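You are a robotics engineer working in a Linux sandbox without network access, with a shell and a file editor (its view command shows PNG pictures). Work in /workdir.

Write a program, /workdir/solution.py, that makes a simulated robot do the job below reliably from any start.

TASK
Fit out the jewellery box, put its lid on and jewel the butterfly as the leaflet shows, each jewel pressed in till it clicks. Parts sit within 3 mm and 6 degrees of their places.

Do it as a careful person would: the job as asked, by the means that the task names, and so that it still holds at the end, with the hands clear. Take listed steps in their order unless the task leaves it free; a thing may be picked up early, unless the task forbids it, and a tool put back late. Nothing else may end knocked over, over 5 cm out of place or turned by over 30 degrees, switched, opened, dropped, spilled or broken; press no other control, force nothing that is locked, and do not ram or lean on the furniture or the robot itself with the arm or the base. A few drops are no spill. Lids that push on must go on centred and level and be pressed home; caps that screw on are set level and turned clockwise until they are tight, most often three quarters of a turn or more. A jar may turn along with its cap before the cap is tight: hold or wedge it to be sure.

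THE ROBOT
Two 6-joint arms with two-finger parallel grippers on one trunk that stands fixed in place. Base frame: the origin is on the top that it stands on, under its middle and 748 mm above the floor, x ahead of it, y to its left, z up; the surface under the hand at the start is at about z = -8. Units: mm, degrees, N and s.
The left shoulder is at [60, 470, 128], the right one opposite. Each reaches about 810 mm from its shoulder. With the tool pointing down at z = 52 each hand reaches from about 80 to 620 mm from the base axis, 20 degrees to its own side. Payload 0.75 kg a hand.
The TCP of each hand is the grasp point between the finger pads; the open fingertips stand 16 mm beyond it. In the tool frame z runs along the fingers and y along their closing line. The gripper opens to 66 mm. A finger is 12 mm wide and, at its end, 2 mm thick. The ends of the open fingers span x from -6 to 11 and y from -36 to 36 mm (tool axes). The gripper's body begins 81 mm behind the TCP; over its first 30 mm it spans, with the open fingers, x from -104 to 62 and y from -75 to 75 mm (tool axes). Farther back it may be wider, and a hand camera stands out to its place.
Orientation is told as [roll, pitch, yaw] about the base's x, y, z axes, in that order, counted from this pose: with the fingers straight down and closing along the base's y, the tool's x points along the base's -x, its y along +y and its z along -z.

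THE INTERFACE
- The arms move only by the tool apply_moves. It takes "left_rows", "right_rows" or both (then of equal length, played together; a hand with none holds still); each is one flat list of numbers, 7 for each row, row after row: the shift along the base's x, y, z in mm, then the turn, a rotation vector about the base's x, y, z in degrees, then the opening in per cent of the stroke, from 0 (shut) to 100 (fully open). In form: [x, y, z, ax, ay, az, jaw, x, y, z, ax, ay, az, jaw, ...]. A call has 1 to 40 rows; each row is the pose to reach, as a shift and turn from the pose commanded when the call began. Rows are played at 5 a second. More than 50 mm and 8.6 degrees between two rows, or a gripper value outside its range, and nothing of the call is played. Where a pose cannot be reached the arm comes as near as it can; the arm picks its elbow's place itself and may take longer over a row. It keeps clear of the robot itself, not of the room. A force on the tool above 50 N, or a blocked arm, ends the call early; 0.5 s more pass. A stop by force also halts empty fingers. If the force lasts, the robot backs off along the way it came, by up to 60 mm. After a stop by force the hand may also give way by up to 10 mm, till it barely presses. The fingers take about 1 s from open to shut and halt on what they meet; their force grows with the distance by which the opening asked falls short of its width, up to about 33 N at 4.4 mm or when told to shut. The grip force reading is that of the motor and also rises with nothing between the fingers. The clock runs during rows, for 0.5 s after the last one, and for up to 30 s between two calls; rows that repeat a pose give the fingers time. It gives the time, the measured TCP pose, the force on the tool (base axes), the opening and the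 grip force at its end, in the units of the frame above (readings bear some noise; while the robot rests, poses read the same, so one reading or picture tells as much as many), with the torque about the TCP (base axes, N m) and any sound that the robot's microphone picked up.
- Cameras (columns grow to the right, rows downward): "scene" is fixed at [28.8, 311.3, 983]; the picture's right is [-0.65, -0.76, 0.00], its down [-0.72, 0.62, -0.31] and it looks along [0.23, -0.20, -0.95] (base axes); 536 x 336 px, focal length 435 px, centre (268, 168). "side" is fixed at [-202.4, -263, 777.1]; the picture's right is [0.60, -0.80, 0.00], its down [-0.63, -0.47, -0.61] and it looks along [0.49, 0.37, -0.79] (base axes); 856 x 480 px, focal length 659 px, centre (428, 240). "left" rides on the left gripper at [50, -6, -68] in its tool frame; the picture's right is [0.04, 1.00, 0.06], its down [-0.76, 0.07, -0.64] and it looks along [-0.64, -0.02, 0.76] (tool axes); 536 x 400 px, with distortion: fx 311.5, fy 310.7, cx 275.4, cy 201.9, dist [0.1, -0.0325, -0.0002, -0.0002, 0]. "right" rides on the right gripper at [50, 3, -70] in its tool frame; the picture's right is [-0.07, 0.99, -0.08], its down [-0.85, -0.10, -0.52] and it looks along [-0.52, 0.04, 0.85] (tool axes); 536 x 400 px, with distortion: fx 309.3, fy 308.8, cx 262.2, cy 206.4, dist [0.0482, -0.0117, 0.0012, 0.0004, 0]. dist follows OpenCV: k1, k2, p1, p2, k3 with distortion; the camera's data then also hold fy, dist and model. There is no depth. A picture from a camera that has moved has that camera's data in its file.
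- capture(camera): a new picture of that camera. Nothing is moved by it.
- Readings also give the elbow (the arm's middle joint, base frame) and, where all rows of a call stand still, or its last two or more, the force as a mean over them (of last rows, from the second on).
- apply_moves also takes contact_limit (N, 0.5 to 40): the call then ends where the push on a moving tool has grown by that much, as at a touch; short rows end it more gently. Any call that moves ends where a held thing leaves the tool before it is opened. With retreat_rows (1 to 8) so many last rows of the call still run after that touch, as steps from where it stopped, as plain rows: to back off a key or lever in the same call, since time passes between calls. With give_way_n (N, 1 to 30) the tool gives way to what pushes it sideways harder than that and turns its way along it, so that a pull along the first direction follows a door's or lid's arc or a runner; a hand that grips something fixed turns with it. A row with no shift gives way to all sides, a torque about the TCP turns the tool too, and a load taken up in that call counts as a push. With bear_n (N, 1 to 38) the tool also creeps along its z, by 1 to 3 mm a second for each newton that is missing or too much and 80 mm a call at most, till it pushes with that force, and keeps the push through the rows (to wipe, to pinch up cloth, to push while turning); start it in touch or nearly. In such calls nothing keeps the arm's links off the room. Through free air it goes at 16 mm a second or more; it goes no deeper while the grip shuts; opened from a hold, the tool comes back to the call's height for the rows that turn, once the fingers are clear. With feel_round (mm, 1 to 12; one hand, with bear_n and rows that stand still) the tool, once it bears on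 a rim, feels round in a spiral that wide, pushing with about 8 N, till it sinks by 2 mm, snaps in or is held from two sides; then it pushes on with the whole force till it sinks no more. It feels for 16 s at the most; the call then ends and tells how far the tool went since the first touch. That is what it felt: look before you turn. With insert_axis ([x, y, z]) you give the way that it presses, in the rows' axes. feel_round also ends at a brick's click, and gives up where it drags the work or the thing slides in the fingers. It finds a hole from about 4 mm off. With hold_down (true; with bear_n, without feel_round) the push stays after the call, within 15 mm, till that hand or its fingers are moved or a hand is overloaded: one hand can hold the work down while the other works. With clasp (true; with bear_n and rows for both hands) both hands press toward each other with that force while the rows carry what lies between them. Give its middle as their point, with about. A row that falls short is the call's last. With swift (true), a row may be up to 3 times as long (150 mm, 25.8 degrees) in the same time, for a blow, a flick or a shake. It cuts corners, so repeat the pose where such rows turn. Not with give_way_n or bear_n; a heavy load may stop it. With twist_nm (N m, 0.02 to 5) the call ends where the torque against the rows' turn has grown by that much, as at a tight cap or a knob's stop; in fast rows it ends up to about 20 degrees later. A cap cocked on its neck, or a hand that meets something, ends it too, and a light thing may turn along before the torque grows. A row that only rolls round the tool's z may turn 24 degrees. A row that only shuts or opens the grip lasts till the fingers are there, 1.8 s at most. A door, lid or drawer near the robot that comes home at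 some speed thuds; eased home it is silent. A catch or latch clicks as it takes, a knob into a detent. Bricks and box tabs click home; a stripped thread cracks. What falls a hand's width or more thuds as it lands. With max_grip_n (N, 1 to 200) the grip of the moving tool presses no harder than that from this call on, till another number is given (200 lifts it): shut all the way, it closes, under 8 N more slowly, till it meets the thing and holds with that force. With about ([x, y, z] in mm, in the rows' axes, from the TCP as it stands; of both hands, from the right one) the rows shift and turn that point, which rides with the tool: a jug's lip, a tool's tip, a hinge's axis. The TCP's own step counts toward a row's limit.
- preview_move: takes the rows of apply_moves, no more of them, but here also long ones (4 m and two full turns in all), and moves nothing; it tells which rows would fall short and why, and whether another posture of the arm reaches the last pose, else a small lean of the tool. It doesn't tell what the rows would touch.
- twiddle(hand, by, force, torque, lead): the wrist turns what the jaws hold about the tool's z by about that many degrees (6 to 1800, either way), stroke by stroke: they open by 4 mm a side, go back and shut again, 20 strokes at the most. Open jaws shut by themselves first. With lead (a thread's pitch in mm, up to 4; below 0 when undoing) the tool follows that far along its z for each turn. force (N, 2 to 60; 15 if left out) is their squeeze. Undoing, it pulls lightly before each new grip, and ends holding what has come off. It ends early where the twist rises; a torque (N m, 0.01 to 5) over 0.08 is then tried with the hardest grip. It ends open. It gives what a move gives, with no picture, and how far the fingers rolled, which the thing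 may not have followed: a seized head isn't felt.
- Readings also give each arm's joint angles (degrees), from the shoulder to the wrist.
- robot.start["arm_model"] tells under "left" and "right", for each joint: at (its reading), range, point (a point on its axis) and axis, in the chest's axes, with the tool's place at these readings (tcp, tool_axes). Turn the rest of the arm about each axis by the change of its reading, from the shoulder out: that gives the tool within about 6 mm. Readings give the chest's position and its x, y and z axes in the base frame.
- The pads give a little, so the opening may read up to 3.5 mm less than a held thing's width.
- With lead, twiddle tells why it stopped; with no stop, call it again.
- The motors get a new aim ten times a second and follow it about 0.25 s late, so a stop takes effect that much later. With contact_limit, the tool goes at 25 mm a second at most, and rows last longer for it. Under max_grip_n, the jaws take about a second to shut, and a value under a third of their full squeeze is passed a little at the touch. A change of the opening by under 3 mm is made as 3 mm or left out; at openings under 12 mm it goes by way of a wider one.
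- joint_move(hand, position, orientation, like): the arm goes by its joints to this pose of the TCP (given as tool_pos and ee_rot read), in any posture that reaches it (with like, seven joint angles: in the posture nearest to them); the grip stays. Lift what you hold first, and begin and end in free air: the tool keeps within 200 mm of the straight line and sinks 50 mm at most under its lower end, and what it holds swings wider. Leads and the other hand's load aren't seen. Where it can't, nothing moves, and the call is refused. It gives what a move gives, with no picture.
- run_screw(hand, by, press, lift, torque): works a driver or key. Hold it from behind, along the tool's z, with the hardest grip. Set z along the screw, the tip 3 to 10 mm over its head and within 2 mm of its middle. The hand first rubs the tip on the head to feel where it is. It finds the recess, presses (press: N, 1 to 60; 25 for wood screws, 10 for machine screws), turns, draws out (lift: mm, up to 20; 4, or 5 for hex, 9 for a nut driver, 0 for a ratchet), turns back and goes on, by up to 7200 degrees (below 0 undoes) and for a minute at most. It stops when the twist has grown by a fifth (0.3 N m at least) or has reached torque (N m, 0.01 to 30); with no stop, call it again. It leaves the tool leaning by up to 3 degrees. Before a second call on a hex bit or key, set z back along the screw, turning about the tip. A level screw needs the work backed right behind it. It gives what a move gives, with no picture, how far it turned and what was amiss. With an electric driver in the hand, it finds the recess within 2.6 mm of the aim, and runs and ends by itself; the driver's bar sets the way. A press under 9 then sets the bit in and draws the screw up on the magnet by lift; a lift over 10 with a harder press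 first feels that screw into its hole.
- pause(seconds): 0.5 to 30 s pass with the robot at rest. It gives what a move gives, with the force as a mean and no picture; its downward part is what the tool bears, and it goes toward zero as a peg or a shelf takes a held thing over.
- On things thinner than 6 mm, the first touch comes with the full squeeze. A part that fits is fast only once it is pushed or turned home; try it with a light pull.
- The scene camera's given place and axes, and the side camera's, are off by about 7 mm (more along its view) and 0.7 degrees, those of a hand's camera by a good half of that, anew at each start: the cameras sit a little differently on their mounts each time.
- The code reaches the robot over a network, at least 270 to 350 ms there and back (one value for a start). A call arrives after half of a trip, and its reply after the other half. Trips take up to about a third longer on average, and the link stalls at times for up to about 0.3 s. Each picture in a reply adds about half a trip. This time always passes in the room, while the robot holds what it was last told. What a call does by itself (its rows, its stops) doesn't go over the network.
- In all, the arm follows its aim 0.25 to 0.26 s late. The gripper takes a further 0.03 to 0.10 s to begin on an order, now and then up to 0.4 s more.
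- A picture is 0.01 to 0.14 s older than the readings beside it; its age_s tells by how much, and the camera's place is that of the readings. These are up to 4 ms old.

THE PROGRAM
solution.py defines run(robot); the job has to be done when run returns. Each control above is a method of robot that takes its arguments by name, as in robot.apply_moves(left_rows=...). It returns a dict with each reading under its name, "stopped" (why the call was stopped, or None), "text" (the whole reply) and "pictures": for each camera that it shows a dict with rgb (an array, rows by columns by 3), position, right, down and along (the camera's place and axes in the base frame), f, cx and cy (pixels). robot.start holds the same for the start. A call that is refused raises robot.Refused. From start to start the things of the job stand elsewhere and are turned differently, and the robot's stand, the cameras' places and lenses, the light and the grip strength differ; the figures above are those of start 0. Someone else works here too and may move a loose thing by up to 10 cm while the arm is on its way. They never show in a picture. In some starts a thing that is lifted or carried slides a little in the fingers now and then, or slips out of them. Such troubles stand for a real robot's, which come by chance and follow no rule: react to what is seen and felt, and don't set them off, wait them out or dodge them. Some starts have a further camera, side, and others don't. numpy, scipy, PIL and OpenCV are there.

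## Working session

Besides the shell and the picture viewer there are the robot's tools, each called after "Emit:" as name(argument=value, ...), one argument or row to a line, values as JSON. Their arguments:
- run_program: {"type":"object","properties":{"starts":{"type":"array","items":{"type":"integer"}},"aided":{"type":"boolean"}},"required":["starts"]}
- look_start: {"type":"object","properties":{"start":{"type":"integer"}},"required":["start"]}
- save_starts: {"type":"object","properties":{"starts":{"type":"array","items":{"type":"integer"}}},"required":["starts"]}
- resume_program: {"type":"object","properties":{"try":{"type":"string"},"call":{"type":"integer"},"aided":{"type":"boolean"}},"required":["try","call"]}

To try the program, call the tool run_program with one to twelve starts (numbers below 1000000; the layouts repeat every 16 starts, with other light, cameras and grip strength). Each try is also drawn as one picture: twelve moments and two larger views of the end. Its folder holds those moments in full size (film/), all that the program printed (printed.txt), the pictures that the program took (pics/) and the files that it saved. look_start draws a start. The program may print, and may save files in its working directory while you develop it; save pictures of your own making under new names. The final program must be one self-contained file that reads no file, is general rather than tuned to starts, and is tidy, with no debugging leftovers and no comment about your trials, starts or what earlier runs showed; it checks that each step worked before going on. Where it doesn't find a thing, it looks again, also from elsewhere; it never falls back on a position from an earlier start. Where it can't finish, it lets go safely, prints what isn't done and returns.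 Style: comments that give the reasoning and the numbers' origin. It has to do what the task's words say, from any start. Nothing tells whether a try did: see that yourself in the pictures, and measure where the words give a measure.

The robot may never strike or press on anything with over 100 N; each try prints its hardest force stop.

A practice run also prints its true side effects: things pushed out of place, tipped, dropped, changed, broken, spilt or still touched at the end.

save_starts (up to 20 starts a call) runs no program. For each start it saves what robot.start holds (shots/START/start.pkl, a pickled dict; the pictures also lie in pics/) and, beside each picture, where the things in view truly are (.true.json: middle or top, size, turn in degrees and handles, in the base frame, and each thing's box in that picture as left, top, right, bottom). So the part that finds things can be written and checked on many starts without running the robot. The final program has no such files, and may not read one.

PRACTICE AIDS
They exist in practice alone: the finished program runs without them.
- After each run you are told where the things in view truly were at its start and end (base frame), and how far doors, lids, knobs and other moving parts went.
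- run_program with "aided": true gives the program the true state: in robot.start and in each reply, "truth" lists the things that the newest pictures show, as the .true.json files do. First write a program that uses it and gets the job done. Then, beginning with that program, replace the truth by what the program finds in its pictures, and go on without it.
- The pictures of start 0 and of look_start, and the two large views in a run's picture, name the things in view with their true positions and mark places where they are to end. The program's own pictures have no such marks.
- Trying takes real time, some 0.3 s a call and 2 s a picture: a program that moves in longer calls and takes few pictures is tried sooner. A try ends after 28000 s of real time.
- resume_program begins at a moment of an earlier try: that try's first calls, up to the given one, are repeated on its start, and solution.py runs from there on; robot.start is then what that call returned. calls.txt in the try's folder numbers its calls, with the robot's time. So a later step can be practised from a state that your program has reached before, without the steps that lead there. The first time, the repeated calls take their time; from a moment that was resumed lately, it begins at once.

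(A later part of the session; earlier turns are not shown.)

```bash
cd /workdir && cat src/45_things* src/50_bench*
```

```text
# ---------------------------------------------------------------------------------------------
# The things on the bench: how each is recognised, gripped and seated.
# ---------------------------------------------------------------------------------------------

COARSE, FINE = (16, 10, 6, 3, 2, 2), (8, 5, 3, 2, 2)       # reaches of a fit, in pixels
JEWELS = {"small pink jewel": (SMALL, PINK), "small teal jewel": (SMALL, TEAL), "small blue jewel": (SMALL, BLUE),
          "large teal jewel": (LARGE, TEAL), "large purple jewel": (LARGE, PURPLE)}


def best_fit(fits, least_share):
    """The fit that explains the most edges, with a fine for those that it misses; None if all are poor."""
    return max((fit for fit in fits if fit.share > least_share and fit.found > 20),
               key=lambda fit: fit.found * (1 - 0.4 / fit.share), default=None)


class Thing:
    """A thing with edges for the camera, and blocks (lowest corner, highest corner) to keep clear of."""

    rounding = 0.0

    def __init__(self, name, blocks):
        self.name, self.blocks = name, np.array(blocks, float)
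        self.hull = np.vstack([grid(*block.T) for block in self.blocks])
        self.pose, self.lost = None, True
        self.guests = []         # the parts that are seated in it

    def bare(self, edges, eye):
        """Those of its edges that its guests do not hide."""
        hulls = [apply(part.seat, part.hull) for part in self.guests]
        return unhidden(edges, eye, [(hull.min(0) - 1, hull.max(0) + 1) for hull in hulls])

    def distances(self, points):
        """How far each point is from each block; below zero it is inside."""
        local = apply(inverse(self.pose), points).reshape(-1, 1, 3)
        out = np.maximum(self.blocks[:, 0] - local, local - self.blocks[:, 1])
        aside = norm(out[..., :2].clip(0)) + out[..., :2].max(2).clip(None, 0) - self.rounding
        out = np.stack([aside, out[..., 2]], -1)
        return norm(out.clip(0)) + out.max(2).clip(None, 0)

    def track(self, views, doubt):
        """Correct its place by about so many mm, and its yaw by half as many degrees. False if it is not there."""
        spread = np.array([1, 1, 0.3, 0.01, 0.01, 0.5]) * doubt
        fit = best_fit([fit_pose(views, self.edges, self.pose, spread, COARSE if doubt > 2 else FINE,
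                                 axes=self.pose[:3, :3].T)], 0.6)
        if fit:
            self.pose = fit.pose
        return bool(fit)


class Box(Thing):
    def __init__(self):
        super().__init__("box", BOX_BLOCKS)

    def edges(self, eye):
        return self.bare(box_edges(eye), eye)

    def clasp_votes(self, view):
        """Above zero if the picture shows the bright clasp on the -y wall or bare wood on the other."""
        votes = 0.0
        for side in (1, -1):
            wall = grid((-36, -30, -24, -6, 0, 6, 24, 30, 36), (-side * (BOX_Y + 1),), (31, 35, 39))
            pixels = view.project(apply(self.pose, wall))
            eye = apply(inverse(self.pose), view.pose[:3, 3]) - wall.mean(0)
            if angle_between(eye, -side * Y) < 75 and view.shows(pixels).all():
                left, middle, right = sample(view.rgb, pixels)[:, 1].reshape(3, -1).mean(1)
                votes += side * np.clip(2 * middle / (left + right + 1e-6) - 1.25, -0.2, 0.2)
        return votes


class Board(Thing):
    edges = staticmethod(board_edges)

    def __init__(self):
        super().__init__("board", [((-BOARD_X, -BOARD_Y, 0), (BOARD_X, BOARD_Y, BOARD_TOP))])


class Grasp:
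    """The tool's pose in a part's frame: spun about the part's z, and leant about the closing line."""

    def __init__(self, tip, spin, lean, width, cost=0.0):
        R = rot_z(spin) @ rot_y(lean) @ FINGERS_DOWN
        self.pose, self.lean, self.width, self.cost = pose(tip - R @ TIP, R), lean, width, cost


class Part(Thing):
    """A thing that has to be brought to its seat, a pose in the frame of its host."""

    host = seat = None
    pressed = False
    symmetry = (0, 180)          # turns about its z that make no difference
    look_from = 160.0
    most_lean = 30               # of the fingers, while they seat it
    entry = 43.0                 # this far over its seat it is just clear of its host
    guided = 24.0                # this far over its seat it has found its way in
    drop = 0.0                   # it is let go this far over its seat
    press = 16.0                 # N to push it home with
    in_hand = (1.5, 0.3, 0.7, 1, 3, 1)       # how far it may be off in the fingers, along and about the tool's axes
    leeway = (2.5, 2.5, 2.5, 4, 2, 3)        # how far it may be seen off its seat, along and about its own axes

    def __init__(self, name, blocks):
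        super().__init__(name, blocks)
        self.kinds = [name]

    @property
    def done(self):
        return self.host is not None and self in self.host.guests

    @property
    def pose(self):
        """Once it is seated, it and its host move as one."""
        return self.host.pose @ self.seat if self.done else self.loose_pose

    @pose.setter
    def pose(self, T):
        if self.done:
            self.host.pose = T @ inverse(self.seat)
        self.loose_pose = T

    def alike(self, T):
        return [T @ pose(R=rot_z(yaw)) for yaw in self.symmetry]

    def off_seat(self):
        """Shift and turn from its seat."""
        return min((pose_twist(inverse(T) @ self.pose) for T in self.alike(self.host.pose @ self.seat)),
                   key=lambda off: norm(off[3:]))

    def turns_left(self, tilt):
        """How many more times it has to be turned over if it is let go at this tilt."""
        return 0 if tilt < 1 else np.inf


class Divider(Part):
    look_from = 175.0

    def __init__(self, name, half):
        super().__init__(name, [np.outer((-1, 1), (half, DIVIDER_HALF, DIVIDER_TOP))])
        self.half = half

    def edges(self, eye):
        return divider_edges(self.half)

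    def grasps(self):
        # Clear of the notches; 10 mm deep leaves the fingertips above the clips and the jewels.
        places = (0, 14, -14, 46, -46) if self.half > 70 else (16, -16, 28, -28)
        return [Grasp((x, 0, DIVIDER_TOP - 10), 0, lean, 2 * DIVIDER_HALF, 0.25 * abs(x))
                for x in places for lean in range(-30, 31, 10)]

    def recognise(self, views):
        starts = [(x, y, 0, 0, pitch) for x, y, pitch in np.vstack([(0, 0, 0), 7 * np.eye(3), -7 * np.eye(3)])]
        return best_fit([fit_pose(views, self.edges, self.pose, (6, 6, 2, 0.1, 5, 4), COARSE, starts)], 0.8)


class Pad(Part):
    edges = staticmethod(pad_edges)
    most_lean = 20
    drop = 10.0                  # there is no room for the fingers beside it in its cell
    guided = drop + 3
    press = 0.0
    leeway = (2.3, 2.3, 3, 5, 5, 5)

    def __init__(self):
        super().__init__("ring pad", [(-PAD_HALVES, PAD_HALVES)])

    def grasps(self):
        found = []
        for spin, lean in itertools.product((0, 90), range(-180, 180, 10)):
            up = (rot_z(spin) @ rot_y(lean))[:, 2]
            surface = 1 / np.abs(up / PAD_HALVES).max()
            found.append(Grasp(up * (surface - 13), spin, lean, 2 * PAD_HALVES[0 if spin else 1]))
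        return found

    def turns_left(self, tilt):
        return tilt / 40 if tilt < 30 else 1 + abs(tilt - 90) / 40 if tilt < 115 else np.inf

    def recognise(self, views):
        places = grid(*[np.arange(-12.5, 13, 2.5)] * 2, (-11, -5, 0, 5, 11)) + self.pose[:3, 3]
        guesses = []
        for face, count in ((np.eye(3), 4), (rot_y(90), 3), (rot(X * 90), 3), (rot_y(180), 2)):
            guesses += match(views, pad_edges, [rot_z(yaw) @ face for yaw in range(0, 360, 11)], places, 1.5)[:count]
        return best_fit([fit_pose(views, pad_edges, T, (4, 4, 4, 10, 10, 10), COARSE) for T in guesses], 0.55)


class Lid(Part):
    symmetry = (0,)
    look_from = 220.0
    most_lean = 20
    entry, guided = 10.0, 3.5    # its lip is 6 mm deep
    press = 30.0
    in_hand = (2, 1, 2, 2, 3, 2)
    leeway = (8, 8, 2.5, 1.5, 1.2, 5)        # level and at this height, its lip can only be inside the box

    def __init__(self):
        super().__init__("lid", [((-BOX_X, -BOX_Y, -LID_FACE), (BOX_X, BOX_Y, 0)), HANDLE_BLOCK])

    def edges(self, eye):
        return self.bare(lid_edges(eye), eye)

    def grasps(self):
        return [Grasp(Z * (4 + abs(lean) / 12), spin, lean, 15) for spin in (90, 270) for lean in range(-20, 21, 10)]

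    def recognise(self, views):
        return best_fit([fit_pose(views, self.edges, self.pose, (8, 8, 5, 4, 4, 4), (24,) + COARSE)], 0.75)


class Jewel(Part):
    """A jewel, or a spot that may be one. Its kinds are those that it could still turn out to be."""

    symmetry = range(0, 360, 15)
    look_from = 140.0
    most_lean = 10
    entry, guided = 9.5, 3.5     # its peg is 6 mm long, and snaps in over the last 2 mm
    press = 36.0
    in_hand = (1.5, 0.3, 0.3, 0.5, 1, 0.1)
    leeway = (2.5, 2.5, 4, 6, 6, 180)

    def __init__(self, kinds, T):
        super().__init__("jewel", [((0, 0, -BEZEL), (0, 0, 2 * BEZEL))])
        self.pose, self.lost = T, False
        self.narrow_to(kinds)

    def narrow_to(self, kinds):
        self.kinds = kinds
        self.rounding, self.colour = max(JEWELS[kind] for kind in kinds)
        self.hull = np.vstack([ring(PEG_RADIUS - 0.5, 16, -PEG_END), ring(0.96 * self.rounding, 24, -BEZEL),
                               ring(self.rounding, 24, BEZEL), ring(self.rounding / 2, 8, BEZEL + self.rounding / 2)])

    def edges(self, eye):
        return jewel_edges(self.rounding, self.colour, eye)

    def grasps(self):
        # From above the tips stop short of the bezel's foot; from the side they go well past its widest part.
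        return [Grasp(rot_y(lean)[:, 2] * -(1.7 + 2.3 * np.sin(np.radians(lean)) ** 2), 0, lean, 2 * self.rounding)
                for lean in range(-180, 180, 5)]

    def turns_left(self, tilt):
        # Up to 55 degrees it falls onto peg and rim, up to 105 onto its side, and beyond that back onto its crown.
        return 0 if tilt < 1 else 1 + abs(tilt - 35) / 200 if tilt < 52 else 2 + (max(tilt - 95, 0) / 10) ** 2

    def recognise(self, views):
        places = grid(*[np.arange(-10.5, 11, 1.5)] * 2, (-6, -3, 0, 3)) + self.pose[:3, 3]
        fits = []
        for kind in self.kinds:
            radius, colour = JEWELS[kind]
            edges = partial(jewel_edges, radius, colour)
            # It stands, lies on peg and rim, leans on something, lies on its side or on its crown.
            for slant, loose in ((0, 0), (74 - 3.3 * radius, 3), (68, 5), (93, 2), (180, 0)):
                turns = [rot_z(yaw) @ rot_y(slant) for yaw in range(0, 360, 20 if loose else 360)]
                for T in match(views, edges, turns, places, 0.8)[:2]:
                    fit = fit_pose(views, edges, T, (3, 3, 2, 3 * loose + 0.01, loose + 0.01, 0.01), FINE)
                    fit.kind, fit.worth = kind, fit.share * true_colours(views, edges, fit.pose, colour)
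                    fits.append(fit)
        fit = max(fits, key=lambda fit: fit.worth)
        if fit.worth < 0.5 or fit.share < 0.65:
            return None
        # On its crown it shows only its size.
        self.narrow_to([kind for kind in self.kinds if JEWELS[kind][0] == JEWELS[fit.kind][0]]
                       if tilt(fit.pose) > 150 else [fit.kind])
        return fit


def true_colours(views, edges, T, colour):
    """For a jewel at this pose: the share of its edges that have the stone's colour, or none, just inside them."""
    right = [False]
    for view in views:
        seen = inverse(view.pose) @ T
        points, directions, signs = edges(inverse(seen)[:3, 3])
        pixels, normals = view.trace(seen, points, directions)
        pixels += normals * np.where(signs == ANY, 2.0, 1.2)[:, None] * view.focal[0] / seen[2, 3]
        tints = {hue: tint(sample(view.rgb, pixels), hue) for hue in HUES}
        most = np.max(list(tints.values()), 0)
        right += list(np.where(signs == ANY, most < 0.35, tints[colour] >= most.clip(0.22))[view.shows(pixels)])
    return np.mean(right)

# ---------------------------------------------------------------------------------------------
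# The bench: how the hands get about without touching anything, and how they are calibrated.
# ---------------------------------------------------------------------------------------------

CRUISE = 105.0           # of the lowest point of hand and load over the table; the lidded box is 82 mm high
TRUNK_RADIUS = 60.0


def finger_points(gap):
    """Points on the outside of both fingers, which widen like wedges from their tips (tool frame)."""
    points = WEDGE + Y * gap / 2
    return np.vstack([points, points * MIRROR_Y])


WEDGE = np.array([(x, y, TIP[2] - back) for back in (0, 3, 6, 10, 15, 21, 28, 36, 45, 54)
                  for x in np.linspace(-3.5 - 0.36 * back, 7.5 + 0.2 * back, 4) for y in (0.1 * back, 2 + 0.44 * back)])


def hand_turn(yaw, lean=(0, 0, 0)):
    """The fingers pointing down, turned by the yaw and then leant by a rotation vector."""
    return rot(lean) @ rot_z(yaw) @ FINGERS_DOWN


class Bench:
    """The arms and the things, with the ways to look at those and to calibrate on them."""

    def __init__(self, robot):
        self.robot = robot
        self.left, self.right = self.arms = Arm(robot, "left"), Arm(robot, "right")
        self.working = None
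        self.table = -5.0
        self.box, self.board, self.lid, self.pad = Box(), Board(), Lid(), Pad()
        self.dividers = [Divider("long divider", 80.5), Divider("short divider", 55.5), Divider("short divider", 55.5)]
        self.jewels = []
        self.sightings = []

    def parts(self):
        return [*self.dividers, self.pad, self.lid, *self.jewels]

    def placed(self, but=None):
        """The things that are known to lie about."""
        return [thing for thing in (self.box, self.board, *self.parts())
                if not thing.lost and thing not in (but, self.left.load, self.right.load)]

    def gaps(self, points, but=None):
        """How near these points come to the trunk, to the leaflet and to each block of the things close by."""
        # The leaflet stands behind the kit and leans back; the wall here is a safe stand-in for it.
        behind = max([420] + [apply(thing.pose, thing.hull)[:, 0].max() + 15 for thing in self.placed()
                              if thing is but or thing not in self.jewels])
        gaps = [norm(points[:, :2]).min() - TRUNK_RADIUS, behind + (points @ (-1, 0, 0.5)).min() - 0.5 * self.table]
        for thing in self.placed(but):
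            if norm(points - thing.pose[:3, 3]).min() < norm(thing.hull).max() + 60:
                gaps += list(thing.distances(points).min(0))
        return np.array(gaps)

    def hand_gaps(self, T, opening, but=None):
        """The same for a hand, and the table. The coarse points of its body count as 8 mm nearer."""
        fingers, body = apply(T, finger_points(opening)), apply(T, HAND_POINTS)
        return np.r_[self.gaps(fingers, but), fingers[:, 2].min() - self.table + 2,
                     self.gaps(body, but) - 8, body[:, 2].min() - self.table - 8]

    def nearer_arm(self, point):
        return min(self.arms, key=lambda arm: norm(arm.shoulder - point))

    def lifted(self, arm, T):
        return shifted(T, Z * max(self.table + CRUISE - arm.lowest(T), 0))

    def park(self):
        if self.working:
            self.travel(self.working, pose((300, 1.15 * self.working.shoulder[1], 230), FINGERS_DOWN))
        self.working = None

    def travel(self, arm, T):
        """Bring a hand to a pose in free air, over the top of the things, while the other keeps out of the way."""
        if self.working is not arm:
            self.park()
        self.working = arm
        if not arm.aim_known:
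            arm.glide(self.lifted(arm, arm.tool()), 20)
            arm.rehome(arm.tool())
        start = arm.tool()
        if norm((T - start)[:2, 3]) < 25 and np.abs(arm.joints_for(T) - arm.q).max() < 15:
            return arm.glide(T, 20)
        arm.swing(self.lifted(arm, start), self.lifted(arm, T), T)

    def viewpoints(self, arm, point, distance, aside=0.0):
        """Poses of a hand in reach, with their joints, from which its camera sees a point above the fingers."""
        sight = apply(arm.mount, unit((aside, -0.4 if arm.load else -0.22, 1)) * distance)
        leans = np.vstack([(0, 0, 0), ring(14, 6), ring(28, 8)])
        for yaw, lean in itertools.product(range(-180, 180, 20), leans):
            R = hand_turn(yaw, lean)
            T = pose(point - R @ sight, R)
            if arm.lowest(T) > self.table + (CRUISE if arm.load else 0.3 * min(distance, 200)) and arm.margin(T) > 3:
                yield T, arm.joints_for(T)

    def hidden(self, point, T, arm):
        """Whether something stands between a point and the camera of a hand at this pose."""
        way = unit((T @ arm.mount)[:3, 3] - point)
        return self.gaps(point + np.outer(np.arange(24, 100, 3), way)).min() < 2

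    def look_at(self, arm, point, distance, way=-Z, unlike=()):
        """A picture of a point, taken about along a way, with little travel, and not from where others were."""
        def cost(option):
            eye = (option[0] @ arm.mount)[:3, 3]
            crowd = sum(max(28 - angle_between(eye - point, view.pose[:3, 3] - point), 0) for view in unlike)
            return angle_between(point - eye, way) + 0.15 * np.abs(option[1] - arm.q).max() + 2 * crowd

        if arm.opening < STROKE and not arm.load:
            arm.jaws(STROKE)
        for stretch in (1, 1.25, 1.6, 2, 2.5):
            clear = (T for T, _ in sorted(self.viewpoints(arm, point, distance * stretch), key=cost)
                     if self.hand_gaps(T, STROKE).min() > 0.11 * min(distance, 200))
            options = list(itertools.islice(clear, 25))
            if options:
                self.travel(arm, min(options, key=lambda T: self.hidden(point, T, arm)))
                return arm.look().without([arm.load] if arm.load else [])
        raise Trouble(f"the {arm.name} camera cannot get a view of {np.round(point)}")

    def circle(self, arm, point, count):
        """Pictures of a point from poses as unlike each other as can be, so that every joint's error shows."""
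        options = []
        for distance, aside in itertools.product(range(220, 500, 50), (0, 0.4, -0.4)):
            if (distance < 330 and not aside) or len(options) < 60:
                options += [(T, q) for T, q in self.viewpoints(arm, point, distance, aside)
                            if angle_between((T @ arm.mount)[:3, 3] - point, Z) < 54
                            and self.hand_gaps(T, STROKE).min() > 24]
        if not options:
            return
        joints = np.array([q for _, q in options]) * (2, 1.5, 1, 2, 2, 1)
        chosen = [norm(joints - joints.mean(0)).argmin()]
        while len(chosen) < count:
            chosen.append(norm(joints[:, None] - joints[chosen]).min(1).argmax())
        for index in sorted(chosen, key=lambda index: joints[index, 5] * -np.sign(arm.q[5])):
            self.travel(arm, options[index][0])
            yield arm.look()

    def height(self, thing):
        """How high the origin of box or lid is over the table."""
        return 0.0 if thing is self.box else LID_ON_BOX if self.lid.done else LID_FACE

    def spot(self, thing, views, middle, radius):
        """The box or the lid in pictures whose own pose may be centimetres and degrees off; or None."""
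        middle = np.r_[middle[:2], self.table + self.height(thing)]
        guesses = scan(views, thing.edges(Z * 1000), middle, radius, range(0, 360, 4), 4, 4)
        fits = [fit_pose(views, thing.edges, T, (15, 15, 15, 4, 4, 4), COARSE, grid([0], [0], (-10, 0, 10)))
                for _, T in guesses]
        return best_fit([fit for fit in fits if fit.found > 170 - 8 * len(thing.guests)], 0.8)

    def sight(self, thing, view, middle, radius):
        fit = self.spot(thing, [view], middle, radius)
        if fit:
            self.sightings.append((thing, view, inverse(view.pose) @ fit.pose))
            thing.pose, thing.lost = level(fit.pose), False
        return fit

    def adjust(self):
        """Fit the arms' errors and the table's height so that box and lid lie level and alike in all pictures.

        The pictures are compared in pairs, with a loss that levels off, so a thing may have been moved in between.
        """
        spread = np.r_[np.tile([1, 0.5, 0.5, 3, 3, 4, 6, 6, 6, 0.5, 0.5, 0.5, 2, 2, 2, 0.4, 0.4, 0.4], 2), 8]
        pairs = np.array([(i, j) for i, j in itertools.combinations(range(len(self.sightings)), 2)
                          if self.sightings[i][0] is self.sightings[j][0]], int).reshape(-1, 2)
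        heights = [self.height(thing) for thing, _, _ in self.sightings]

        def misses(values):
            self.left.errors, self.right.errors, (rise,) = np.split(values * spread, (18, 36))
            self.table = rise - 5
            T = np.array([view.arm.tool(view.q) @ view.arm.mount @ seen for _, view, seen in self.sightings])
            places = np.c_[T[:, :2, 3], heading(T[:, :, 0].T)]
            apart = places[pairs[:, 0]] - places[pairs[:, 1]]
            apart[:, 2] = 2 * wrap(apart[:, 2], 180)
            # One picture gives a place to about 0.5 mm and a tilt to about 0.006.
            return np.r_[(T[:, 2, 3] - heights - self.table) / 0.5, T[:, :2, 2].ravel() / 0.006,
                         apart.ravel() / 1.5, values]

        values = np.zeros(37)
        for scale in (8, 3, 1.5):
            best = least_squares(misses, values, loss="cauchy", f_scale=scale, max_nfev=15, ftol=1e-4)
            values = best.x
        misses(values)
        for arm, slope in zip(self.arms, np.split(best.jac / spread, (18, 36), axis=1)):
            arm.certainty = slope.T @ slope
        for thing, view, seen in self.sightings:
            view.arm.register(view)
            T = view.pose @ seen
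            thing.pose = pose((*T[:2, 3], self.table + self.height(thing)), rot_z(heading(T[:3, 0])))

    def polish(self, arm, views, things):
        """Refine an arm's errors on the edges of things that stand level, in pictures from all round."""
        def moved(k, values):
            *shift, yaw = values[18 + 4 * k:][:4]
            return things[k].pose @ pose(shift, rot_z(yaw))

        def place(view, k, values):
            return inverse(arm.tool(view.q, arm.errors + values[:18]) @ arm.mount) @ moved(k, values)

        views = [view for view in views if view.arm is arm]
        covariance = block_diag(np.linalg.inv(arm.certainty), *[np.diag([3, 3, 0.4, 2]) ** 2] * len(things))
        fit = fit_edges([(view, thing.edges, partial(place, view, k))
                         for view in views for k, thing in enumerate(things)], covariance, FINE)
        arm.errors = arm.errors + fit.values[:18]
        for k, thing in enumerate(things):
            thing.pose = moved(k, fit.values)
        for view in views:
            arm.register(view)

    def calibrate(self):
        for arm in self.arms:
            arm.rehome(shifted(arm.tool(), Z * 15))
            views = []
            for opening in (20, 42, STROKE):
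                arm.jaws(opening)
                views.append(arm.look())
            arm.fit_mount(views)
        self.working = self.right
        missing = [self.box, self.lid]
        for point in grid((280, 200, 340), (150, 400, 0, 570, 280, -150)):
            if missing:
                view = self.look_at(self.left, point, 380)
                missing = [thing for thing in missing if not self.sight(thing, view, point, 220)]
        if missing:
            raise Trouble(f"the {missing[0].name} is nowhere to be seen")
        for arm, thing, count in ((self.left, self.lid, 6), (self.left, self.box, 8), (self.right, self.box, 10)):
            for view in self.circle(arm, thing.pose[:3, 3] + Z * 30 * (thing is self.box), count):
                self.sight(thing, view, thing.pose[:3, 3], 130)
            if thing is self.box:
                self.adjust()
```

```bash
cd /workdir && cat src/60_stock* src/70_plan*
```

```text
# ---------------------------------------------------------------------------------------------
# Finding the things, and finding them again when they have moved.
# ---------------------------------------------------------------------------------------------

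class Stock(Bench):
    """Keeps track of where everything lies."""

    def close_views(self, arm, point, distance):
        first = self.look_at(arm, point, distance)
        return [first, self.look_at(arm, point, distance, unlike=[first])]

    def locate(self, thing, arm):
        """Search for box or lid round its last place, then measure it from close by."""
        middle, views, thing.lost = thing.pose[:3, 3], [], True
        for shift in np.vstack([(0, 0, 0), ring(80, 4), Y * 220, Y * -220]):
            views.append(self.look_at(arm, middle + shift, 320, unlike=views[-1:]))
            fit = self.spot(thing, views[-1:], middle + shift, 170) or self.spot(thing, views, middle, 170)
            if not fit:
                continue
            thing.pose = pose((*fit.pose[:2, 3], self.table + self.height(thing)), rot_z(heading(fit.pose[:3, 0])))
            thing.lost = False
            if thing.track(self.close_views(arm, apply(thing.pose, thing.hull).mean(0), 230), 4):
                return self.find_clasp(arm) if thing is self.box else None
            thing.lost = True
        raise Trouble(f"the {thing.name} is nowhere to be seen")

    def find_clasp(self, arm):
        """Tell the box's front from its back."""
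        votes, views = 0.0, []
        near = np.sign(apply(inverse(self.box.pose), arm.shoulder)[1])
        for side in (near, -near, near, -near):
            wall = apply(self.box.pose, (0, side * BOX_Y, 35))
            views.append(self.look_at(arm, wall, 230, self.box.pose[:3, :3] @ (0, -side, -1), views))
            votes += self.box.clasp_votes(views[-1])
            if abs(votes) > 0.25:
                self.box.pose = self.box.pose @ pose(R=rot_z(180 * (votes < 0)))
                return
        self.box.lost = True
        raise Trouble("the clasp cannot be made out")

    def survey(self, wide):
        """Pictures of the parts' side of the bench, which is to the right of the box; or of all of it."""
        rows = np.arange(-500, 700, 110) if wide else self.box.pose[1, 3] + np.arange(-420, 0, 110)
        views = []
        for k, y in enumerate(rows[::-1]):
            for x in (200, 340)[::(-1) ** k]:
                point = np.array([x, y, self.table + 15])
                views.append(self.look_at(self.nearer_arm(point), point, 260))
        return views

    def find_board(self, views, middle, radius):
        hits = scan(views, board_edges(Z), middle, radius, range(0, 360, 3), 3)
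        fit = best_fit([fit_pose(views, board_edges, T, (4, 4, 1, 0.1, 0.1, 3), FINE) for _, T in hits], 0.45)
        if fit:
            self.board.pose, self.board.lost = fit.pose, False

    def find_dividers(self, views, middle, radius):
        for divider in self.dividers:
            if not divider.done:
                hits = [hit for floor in (BOARD_TOP, 0) for hit in
                        scan(views, divider.edges(Z), middle + Z * (floor + DIVIDER_TOP), radius, range(0, 180, 2), 2)]
                fit = best_fit([fit_pose(views, divider.edges, T, (4, 3, 2, 0.1, 0.5, 2), FINE)
                                for score, T in hits if score > 0.2], 0.8)
                divider.lost = not fit
                if fit:
                    divider.pose = fit.pose
                    views = [view.without([divider]) for view in views]

    def leads(self, views, middle, radius, colours, width):
        """(strength, place, colour) of what may be a part of this width on the table or on the box, the best first."""
        found = []
        known = [thing for thing in self.placed() if thing is not self.board]
        for floor, reach, hidden in ((middle, radius, known),
                                     (self.box.pose[:3, 3] + Z * (52 if self.lid.done else 20), 130, self.lid.guests)):
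            cell = 1.35 + width / 48
            places = level_grid(floor + Z * (8 + width / 4), cell, int(2 * reach / cell))
            flat = [top_down(view.without(hidden), places) for view in views]
            # Many things are grey, so a grey spot counts for less.
            found += [(strength * (0.7 if colour == ANY else 1), place, colour)
                      for colour in colours for strength, place in spots(flat, places, colour, width)
                      if (floor is middle) != (np.abs(apply(inverse(self.box.pose), place)[:2]) < (BOX_X, BOX_Y)).all()]
        # Spots at the far back are more likely drawings on the leaflet.
        return sorted((lead for lead in found if lead[0] > 0.13), key=lambda lead: (lead[1][0] > 440, -lead[0]))

    def find_pad(self, views, middle, radius):
        self.pad.lost = True
        for _, place, _ in self.leads(views, middle, radius, [PURPLE], 80)[:3]:
            self.pad.pose = pose(place)
            if self.inspect(self.pad, self.nearer_arm(place)):
                return

    def find_jewels(self, views, middle, radius, trust_colours):
        self.jewels = [jewel for jewel in self.jewels if jewel.done]
        leads = self.leads(views, middle, radius, [ANY, *HUES], 32)
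        for strength, place, _ in leads:
            if len(self.jewels) < 16 and all(norm(jewel.pose[:3, 3] - place) > 15 for jewel in self.jewels):
                colours = [lead[2] for lead in leads if norm(lead[1] - place) < 15 and lead[0] > 0.7 * strength]
                self.jewels.append(Jewel([kind for kind, (_, colour) in JEWELS.items()
                                          if colour in colours or ANY in colours or not trust_colours], pose(place)))

    def take_stock(self, wide=False):
        """Find the board and all loose parts but the lid. The first time, the arms are also calibrated there."""
        views, first_time = self.survey(wide), self.board.lost
        middle = np.array([290, 100 if wide else self.box.pose[1, 3] - 250, self.table])
        area = middle, 620 if wide else 280
        self.find_board(views, *area)
        self.find_dividers([view.without([self.box]) for view in views], *area)
        if first_time and not self.board.lost:
            for arm, count in ((self.right, 6), (self.left, 4)):
                views += self.circle(arm, self.board.pose[:3, 3], count)
                self.polish(arm, views, [thing for thing in (self.board, *self.dividers) if not thing.lost])
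        if not self.pad.done:
            self.jewels = []
            self.find_pad(views, *area)
        self.find_jewels(views, *area, trust_colours=not wide)

    def inspect(self, part, arm):
        """Look closely at a part, and at its host if it is over that. False if the part is not there."""
        part.lost = True
        views = self.close_views(arm, part.pose[:3, 3], part.look_from)
        fit = part.recognise(views)
        if not fit:
            return False
        part.pose, part.lost = fit.pose, False
        if part.host and part is not self.lid and norm(part.off_seat()[:3]) < 30:
            part.host.lost = not part.host.track([view.without([part]) for view in views], 3)
        elif part in self.jewels and tilt(part.pose) < 5:
            # Two pictures leave its height in doubt, but it can only stand on table or board, or in a hole of that.
            rests = self.table + np.array([PEG_END, BOARD_TOP + BEZEL, BOARD_TOP + PEG_END]) - part.pose[2, 3]
            rise = min(rests, key=abs)
            if abs(rise) < 4:
                part.pose = shifted(part.pose, Z * 0.7 * rise)
        return True

    def fetch(self, kind, host, seat):
        """A loose part of this kind, freshly seen; the one that was on its way to this seat comes first."""
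        fitter = self.nearer_arm((host.pose @ seat)[:3, 3])
        for search in range(3):
            if search and kind in self.lid.kinds:
                self.locate(self.lid, self.nearer_arm(self.lid.pose[:3, 3]))
            elif search:
                self.take_stock(wide=search > 1)
            for part in sorted(self.parts(), key=lambda part: (part.seat is not seat, len(part.kinds) > 2)):
                if kind in part.kinds and not part.done and not part.lost:
                    part.host, part.seat, place = host, seat, part.pose[:3, 3]
                    arm = fitter if norm((fitter.shoulder - place)[:2]) < 600 else self.nearer_arm(place)
                    if self.inspect(part, arm) and kind in part.kinds:
                        return part
        raise Trouble(f"the {kind} is nowhere to be seen")

# ---------------------------------------------------------------------------------------------
# Choosing hand and grip. Costs are in points; setting a part down to take it anew costs REGRASP.
# ---------------------------------------------------------------------------------------------

REGRASP = 30.0
Station = namedtuple("Station", "cost pose opening")       # a part's pose, and how far the fingers open there


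class Planner(Stock):
    """Finds the cheapest way for a part to its seat: at once, or by way of the table."""

    def strain(self, arm, T):
        """The cost of an awkward posture."""
        lean, slant = angle_between(T[:3, 2], -Z), abs(90 - angle_between(T[:3, 1], Z))
        margin = arm.margin(shifted(T, Z * 20)) if lean < 46 and slant < 30 else -1
        return 0.25 * lean + 0.4 * slant + 1.5 * max(12 - margin, 0) if margin > 0 else np.inf

    def best_station(self, arm, part, grasp, options, limit=np.inf):
        """Of some (cost, pose) for a part, that where the hand has the easiest posture and the most room."""
        best = Station(np.inf, None, None)
        for cost, T in sorted(((cost + self.strain(arm, T @ grasp.pose), T) for cost, T in options if cost < limit),
                              key=lambda option: option[0]):
            for slack, fine in ((5, 0), (2.5, 4)):
                if cost + fine < min(best.cost, limit):
                    gaps = self.hand_gaps(T @ grasp.pose, grasp.width + 2 * slack, part)
                    total = cost + fine + 0.6 * ((6 - gaps).clip(0) ** 2).sum()
                    if total < best.cost and gaps.min() > -2:
                        best = Station(total, T, grasp.width + 2 * slack)
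        return best

    def at_seat(self, arm, part, grasp):
        seats = part.alike(shifted(part.host.pose @ part.seat, Z * part.drop))
        return self.best_station(arm, part, grasp, [(0, T) for T in seats if abs(grasp.lean) <= part.most_lean])

    def at_table(self, arm, part, grasp, spot, limit=np.inf):
        """The best way to set a part down at a spot, as nearly upright as the grip allows."""
        options = []
        for lean in range(-45, 46, 5):
            R = hand_turn(0, Y * lean) @ grasp.pose[:3, :3].T
            cost = REGRASP * (1 + part.turns_left(angle_between(R[:, 2], Z)))
            place = (*spot, self.table - (part.hull @ R[2]).min())
            options += [(cost, pose(place, rot_z(yaw) @ R)) for yaw in range(0, 360, 20)]
        return self.best_station(arm, part, grasp, options, limit)

    def free_spot(self, arm, part):
        """A clear place on the table that both this hand and the one nearer to the seat can reach."""
        seat = (part.host.pose @ part.seat)[:3, 3]
        places = grid(range(130, 400, 10), range(-400, 660, 10), [self.table + 8])
        room = np.min([norm(places) - TRUNK_RADIUS] + [thing.distances(places).min(1) for thing in self.placed(part)], 0)
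        cost = 0.03 * (norm(part.hull[:, :2]).max() + 50 - room).clip(0) ** 2 + 0.03 * norm(places - part.pose[:3, 3])
        for user in (arm, self.nearer_arm(seat)):
            # With the fingers straight down an arm reaches from 170 to 585 mm.
            cost += 0.01 * (np.abs(norm((places - user.shoulder)[:, :2]) - 380) - 140).clip(0) ** 2
        return places[cost.argmin(), :2]

    def plan(self, part):
        """The hand, the grip and the station for picking a part up."""
        grasps = part.grasps()
        seatings = {(arm, grasp): self.at_seat(arm, part, grasp).cost for arm in self.arms for grasp in grasps}
        easiest = min(seatings.values())
        if easiest == np.inf:
            raise Trouble(f"no hand reaches the seat of the {part.name}")
        best, choice = np.inf, None
        for arm in self.arms:
            spot = self.free_spot(arm, part)
            for grasp in sorted(grasps, key=lambda grasp: abs(grasp.lean)):
                start = self.best_station(arm, part, grasp, [(grasp.cost, T) for T in part.alike(part.pose)], best)
                if start.cost < best:
                    onward = seatings[arm, grasp] - easiest
                    onward = min(onward, self.at_table(arm, part, grasp, spot, min(onward, best - start.cost)).cost)
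                    if start.cost + onward < best:
                        best, choice = start.cost + onward, (arm, grasp, start, onward == seatings[arm, grasp] - easiest)
        if not choice:
            raise Trouble(f"no hand can get at the {part.name}")
        return choice
```

```bash
cd /workdir && cat src/80_fit* dev_log.py dev_run.py build.py ed.py
```

```text
# ---------------------------------------------------------------------------------------------
# The job.
# ---------------------------------------------------------------------------------------------

# Where a part does not go in, it is tried again as before, and then a little to each side (mm).
NUDGES = np.vstack([np.zeros((2, 3)), ring(1.2, 4)[[0, 2, 1, 3]], ring(2.2, 6)])


class Fitter(Planner):
    """Picks the parts up, carries them and seats them."""

    def pick(self, arm, part, grasp, opening):
        def goal(back=0.0):
            return shifted(part.pose @ grasp.pose, up * back)

        # The way down lies in the plane of the fingers, so that neither brushes the part.
        across = (part.pose @ grasp.pose)[:3, 1]
        up = unit(Z - across * across[2])
        self.travel(arm, self.lifted(arm, goal(40)))
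        arm.jaws(opening)
        for back, doubt in ((40, 3), (22, 1)):
            arm.glide(goal(back), 20)
            if not part.track([arm.look()], doubt):
                raise Trouble(f"the {part.name} is no longer where it was")
        arm.settle(goal(18), 1.0)
        for back in (9, 0):
            arm.glide(goal(back), 4, learn=False)
            if arm.over(goal(back)) > 2.5:
                raise Trouble(f"the fingers met something on their way to the {part.name}")
        # The jaws centre and align the part; along their faces it stays as it is.
        off = pose_twist(inverse(arm.tool()) @ goal()) * (1, 0, 1, 0, 1, 0)
        arm.jaws(0)
        if not 0.45 * grasp.width < arm.gap < grasp.width + 2:
            arm.jaws(opening)
            raise Trouble(f"the fingers missed the {part.name}")
        arm.load, arm.grasp, arm.hold = part, grasp, twist_pose(off) @ inverse(grasp.pose)
        part.pressed = False
        arm.glide(shifted(arm.tool(), Z * 35), 6)
        self.check_hold(arm, arm.look())

    def check_hold(self, arm, view):
        """See how the load sits in the fingers; it may have slid."""
        part = arm.load
        if arm.gap < 0.3 * arm.grasp.width:
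            raise Trouble(f"the {part.name} has slipped out")
        fit = best_fit([fit_pose([view], part.edges, part.pose, part.in_hand, COARSE, axes=arm.hold[:3, :3].T)], 0.5)
        if fit:
            part.pose, arm.hold = fit.pose, inverse(arm.tool()) @ fit.pose

    def let_go(self, arm, opening):
        arm.bear(0)
        arm.load.pose = arm.tool() @ arm.hold
        arm.load = None
        arm.jaws(opening)
        arm.glide(self.lifted(arm, arm.tool()), 12)

    def set_down(self, arm):
        part = arm.load
        station = self.at_table(arm, part, arm.grasp, self.free_spot(arm, part))
        if station.pose is None:
            raise Trouble(f"there is no room to set the {part.name} down")
        self.travel(arm, shifted(station.pose @ inverse(arm.hold), Z * 25))
        self.check_hold(arm, arm.look())
        T = station.pose @ inverse(arm.hold)
        arm.glide(shifted(T, Z * 6), 6)
        arm.lower(T)
        self.let_go(arm, station.opening)

    def press(self, arm, part):
        """Push harder step by step, up to the part's force or a step beyond its click."""
        for force in np.arange(8, part.press + 1, 4):
            clicked = arm.clicks
            arm.bear(force)
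            if clicked or arm.push > 42:         # the robot would stop at a reading of 50 N
                break
        part.pressed = arm.clicks > 0 or part not in self.jewels

    def seat(self, arm):
        def goal(height=0.0):
            return shifted(host.pose @ seat @ inverse(arm.hold), Z * height)

        def aim(height, doubt):
            self.travel(arm, goal(height))
            view = arm.look()
            self.check_hold(arm, view)
            # The lid fills the picture, so it goes by the last sight of the box and by touch.
            if part is not self.lid and not host.track([view.without([part])], doubt) and doubt > 1:
                host.lost = True
                raise Trouble(f"the {host.name} is no longer where it was")

        part, host = arm.load, arm.load.host
        station = self.at_seat(arm, part, arm.grasp)
        if station.pose is None:
            raise Trouble(f"the seat of the {part.name} is out of reach")
        seat = inverse(host.pose) @ shifted(station.pose, -Z * part.drop)
        aim(part.entry + 45, 3)
        for nudge in NUDGES:
            aim(part.entry + 6, 1)
            T = shifted(goal(), rot_z(heading(goal()[:3, 0])) @ nudge)
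            arm.glide(shifted(T, Z * part.entry), 3)
            arm.settle(shifted(T, Z * part.entry))
            arm.clicks = 0
            arm.lower(T, part.drop or -4)
            if arm.over(T) < part.guided:
                self.press(arm, part)
                return self.let_go(arm, station.opening)
        host.lost = True
        raise Trouble(f"the {part.name} does not go in")

    def push_home(self, part):
        """Press on the crown of a jewel that has not clicked, with the tips of the shut fingers."""
        arm, crown = self.nearer_arm(part.pose[:3, 3]), Grasp(Z * part.hull[:, 2].max(), 0, 0, -5)
        station = self.best_station(arm, part, crown, [(0, T) for T in part.alike(part.host.pose @ part.seat)])
        if station.pose is None:
            raise Trouble(f"the {part.name} is out of reach")
        T = station.pose @ crown.pose
        self.travel(arm, shifted(T, Z * 30))
        arm.jaws(0)
        arm.glide(shifted(T, Z * 7))
        arm.clicks = 0
        arm.lower(T)
        self.press(arm, part)
        arm.bear(0)
        arm.glide(self.lifted(arm, arm.tool()))

    def carry(self, part):
        """Take a part to its seat, or else to a place on the table from which that can be done."""
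        arm, grasp, start, direct = self.plan(part)
        part.pose = start.pose
        self.pick(arm, part, grasp, start.opening)
        if not direct:
            return self.set_down(arm)
        try:
            self.seat(arm)
        except Trouble as trouble:
            if part is self.lid or not part.host.lost:
                raise
            print(f"{trouble}; looking again")
            self.locate(part.host, arm)
            self.seat(arm)

    def recover(self):
        """After a mishap: get the hand empty and clear."""
        arm = self.working
        if arm.load and arm.gap < 0.3 * arm.grasp.width:
            arm.load.pose = arm.tool() @ arm.hold
            arm.load.lost, arm.load = True, None
        self.travel(arm, self.lifted(arm, arm.tool()))
        if arm.load:
            self.set_down(arm)

    def fit(self, kind, host, seat):
        """Bring a part of this kind to its seat. True once it is seen there, pressed home."""
        troubles = 0
        for _ in range(14):
            try:
                if troubles:
                    self.recover()
                if host.lost:
                    self.locate(host, self.nearer_arm(host.pose[:3, 3]))
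                part = self.fetch(kind, host, seat)
                if host.lost:
                    continue
                if (np.abs(part.off_seat()) > part.leeway).any():
                    self.carry(part)
                elif part in self.jewels and not part.pressed:
                    self.push_home(part)
                else:
                    host.guests.append(part)
                    return True
            except (Trouble, self.robot.Refused) as trouble:
                print(f"{trouble}; looking again")
                troubles += 1
                if troubles > 5:
                    break
        return False

    def steps(self):
        """(kind, host, seat) in the leaflet's order. The pad goes in the middle cell on the clasp's side."""
        standing = FLOOR + DIVIDER_TOP
        steps = [("long divider", self.box, pose(Z * standing))]
        steps += [("short divider", self.box, pose((x, 0, standing), rot_z(90))) for x in (SLOT_X, -SLOT_X)]
        steps += [("ring pad", self.box, pose((0, -(INNER_Y + DIVIDER_HALF) / 2, FLOOR + PAD_HALVES[2]))),
                  ("lid", self.box, pose(Z * LID_ON_BOX))]
        return steps + [(kind, self.lid, pose(hole + Z * BEZEL))
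                        for kind, pair in zip(JEWELS, LID_HOLES.reshape(-1, 2, 3)) for hole in pair]
import pickle, time, traceback, zlib, base64, io, sys
np.set_printoptions(precision=1, suppress=True, linewidth=200)
LOG, MARKS, NOTES = [], {}, []
class Spy:
    def __init__(s, robot):
        s.r = robot; s.start = robot.start; s.Refused = robot.Refused; s.truth = robot.start.get('truth'); s.n = 0; s.t = 0
    def __getattr__(s, k):
        f = getattr(s.r, k)
        def g(**a):
            r = f(**a); s.n += 1; s.t = r.get('time_s', s.t)
            if k == 'capture': s.pic = r['pictures'][a['camera']]; s.truth = r.get('truth')
            else:
                LOG.append(dict(kind=k, n=s.n, args=a, tag=tags(), r={x: y for x, y in r.items() if x not in ('pictures', 'truth')}))
                for x in r['text'].split('\n'):
                    if 'heard' in x: note(x)
                if r['stopped']: note('STOPPED', r['stopped'], tags())
            return r
        return g
def tags():
    f = sys._getframe(2); tag = []
    while f and len(tag) < 7:
        if f.f_code.co_name not in ('wrapped', 'play', 'follow'): tag.append(f.f_code.co_name)
        f = f.f_back
    return tag
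def note(*a):
    NOTES.append('%d %.0fs ' % (SPY.n, SPY.t) + ' '.join('%.2f' % x if isinstance(x, float) else str(x) for x in a))
_look = Arm.look
def look(self):
    v = _look(self)
    p = dict(self.robot.pic); p['rgb'] = cv2.imencode('.png', np.asarray(p['rgb']))[1]
    v.n = self.robot.n
    LOG.append(dict(kind='look', n=self.robot.n, h=self.name, pic=p, truth=self.robot.truth, q=v.q, gap=v.gap, pose=v.pose, tag=tags(), state=freeze(BENCH)))
    return v
Arm.look = look
class Freezer(pickle.Pickler):
    def persistent_id(s, o):
        if isinstance(o, Spy): return 'SPY'
        if isinstance(o, View): return 'NOTHING'
        if isinstance(o, type) and globals().get(o.__name__) is o and o.__module__ == Arm.__module__: return o.__name__
class Thawer(pickle.Unpickler):
    def persistent_load(s, k): return globals().get(k)
def freeze(b):
    f = io.BytesIO(); s, b.sightings = b.sightings, []; Freezer(f).dump(b); b.sightings = s; return f.getvalue()
def mark(b, label=''):
    MARKS[b.robot.n] = freeze(b); note('MARK', label)
def dump(b):
    mark(b, 'end'); pickle.dump(dict(log=LOG, marks=MARKS), open('log.pkl', 'wb')); open('notes.txt', 'w').write('\n'.join(NOTES) + '\n')
def begin(robot):
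    global SPY, BENCH
    SPY = Spy(robot)
    if 'RESUME' in globals():
        SPY.n = RESUME[0]; BENCH = Thawer(io.BytesIO(zlib.decompress(base64.b64decode(RESUME[1])))).load()
    else: BENCH = Fitter(SPY)
    return BENCH
def tru(part):
    T = [t for t in SPY.truth or [] if t['name'].endswith(part.name)]
    if not T or part.pose is None: return ''
    t = min(T, key=lambda t: norm(t['centre'] - part.pose[:3, 3]))
    return 'TRUE %s %s y%d t%d' % (t['name'][:9], np.array(t['centre'], int), t['yaw'], t['tilt'])
def where(p): return 'None' if p.pose is None else '%s y%.0f t%.0f' % (p.pose[:3, 3], heading(p.pose[:3, 0]), tilt(p.pose))
def watch(cls, name, after, before=lambda *a, **k: None):
    f = getattr(cls, name)
    def wrapped(*a, **k):
        m = before(*a, **k); r = f(*a, **k); note(name, *after(r, m, *a, **k)); return r
    setattr(cls, name, wrapped)
_best_fit = best_fit
def best_fit(fits, least):
    global LAST
    f = _best_fit(fits, least); g = f or max(fits, key=lambda f: f.share, default=None)
    LAST = g and '%.2f/%d %s' % (g.share, g.found, g.values[:6]); return f
_trouble = Trouble.__init__
def trouble_init(s, *a): note('TROUBLE', *a); _trouble(s, *a)
Trouble.__init__ = trouble_init
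watch(Thing, 'track', lambda r, m, t, v, d: (t.name, d, r or 'FAILED', LAST))
watch(Box, 'clasp_votes', lambda r, m, *a: (float(r),))
watch(Arm, 'lower', lambda r, m, a, T, *_: ('from', m, 'to', (apply(a.tool(), TIP) - apply(T, TIP)) @ rot_z(heading(T[:3, 0])), 'push', a.push), lambda a, T, *_: (apply(a.tool(), TIP) - apply(T, TIP)) @ rot_z(heading(T[:3, 0])))
watch(Stock, 'inspect', lambda r, m, b, p, a: (a.name, r or 'FAILED', [k[:9] for k in p.kinds], where(p), tru(p), 'off %s' % p.off_seat() if p.host and norm(p.off_seat()[:3]) < 30 else ''))
watch(Stock, 'locate', lambda r, m, b, t, a: (t.name, where(t), tru(t)))
watch(Stock, 'take_stock', lambda r, m, b, *a, **k: ('; '.join('%s %s' % (t.name, 'LOST' if t.lost else where(t)) for t in (b.board, *b.dividers) if not getattr(t, 'done', 0)), ' '.join('%s%d' % (j.pose[:2, 3].astype(int), len(j.kinds)) for j in b.jewels if not j.done)))
watch(Planner, 'plan', lambda r, m, b, p: (r[0].name, 'lean', r[1].lean, 'at', apply(r[1].pose, TIP), 'cost', r[2].cost, 'open', r[2].opening, 'direct' if r[3] else 'VIA TABLE', '%.1fs' % (time.process_time() - m)), lambda *a: time.process_time())
watch(Fitter, 'check_hold', lambda r, m, b, a, v: ('gap', a.gap, LAST, 'slid', (a.hold - inverse(a.grasp.pose))[:3, 3], pose_twist(a.hold @ a.grasp.pose)[3:], tru(a.load)))
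watch(Fitter, 'press', lambda r, m, b, a, p: ('push', a.push, 'off', apply(inverse(p.host.pose @ p.seat), (a.tool() @ a.hold)[:3, 3]), 'clicks', a.clicks))
def run(robot):
    b = begin(robot); t0 = time.time()
    try:
        if b.box.pose is None:
            b.calibrate(); b.find_clasp(b.nearer_arm(b.box.pose[:3, 3])); note('table', b.table, b.left.errors, b.right.errors, where(b.box), tru(b.box)); mark(b, 'calibrated')
        if b.board.lost: b.take_stock(); mark(b, 'stock')
        for k, (kind, host, seat) in enumerate(b.steps()[:globals().get('UPTO', 99)]):
            if k < len(b.box.guests) + len(b.lid.guests): continue
            note('=====', k, kind)
            if kind == 'lid': b.box.lost = True
            if not b.fit(kind, host, seat): print('FAILED', kind); break
            if kind == 'lid': b.take_stock()
            mark(b, kind)
        b.park()
    except Exception: traceback.print_exc(file=sys.stdout)
    print('done', len(b.box.guests) + len(b.lid.guests), 'calls', SPY.n, 'cpu %.0f' % time.process_time())
    dump(b)
import glob,sys
src='\n'.join(open(f).read().rstrip('\n')+'\n' for f in sorted(glob.glob('src/*.py')))
open('sol.py','w').write(src)
extra=''.join('\n\n'+open(f).read() for f in sys.argv[1:])
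open('solution.py','w').write(src+extra)
import glob
def sub(f,a,b):
    f=glob.glob('src/%s*'%f)[0] if isinstance(f,int) else f
    s=open(f).read(); assert s.count(a)==1,(f,a,s.count(a)); open(f,'w').write(s.replace(a,b))
def redo(f,name,new,nth=0):
    """replace a whole def/class (by its header text) with new text"""
    f=glob.glob('src/%s*'%f)[0] if isinstance(f,int) else f
    L=open(f).read().split('\n'); i=[k for k,l in enumerate(L) if l.strip().startswith(('def %s('%name,'class %s('%name,'class %s:'%name))][nth]
    ind=len(L[i])-len(L[i].lstrip()); j=i+1
    while j<len(L) and (not L[j].strip() or len(L[j])-len(L[j].lstrip())>ind): j+=1
    if new:
        while not L[j-1].strip(): j-=1
    open(f,'w').write('\n'.join(L[:i]+(new.strip('\n').split('\n') if new else [])+L[j:]))
```

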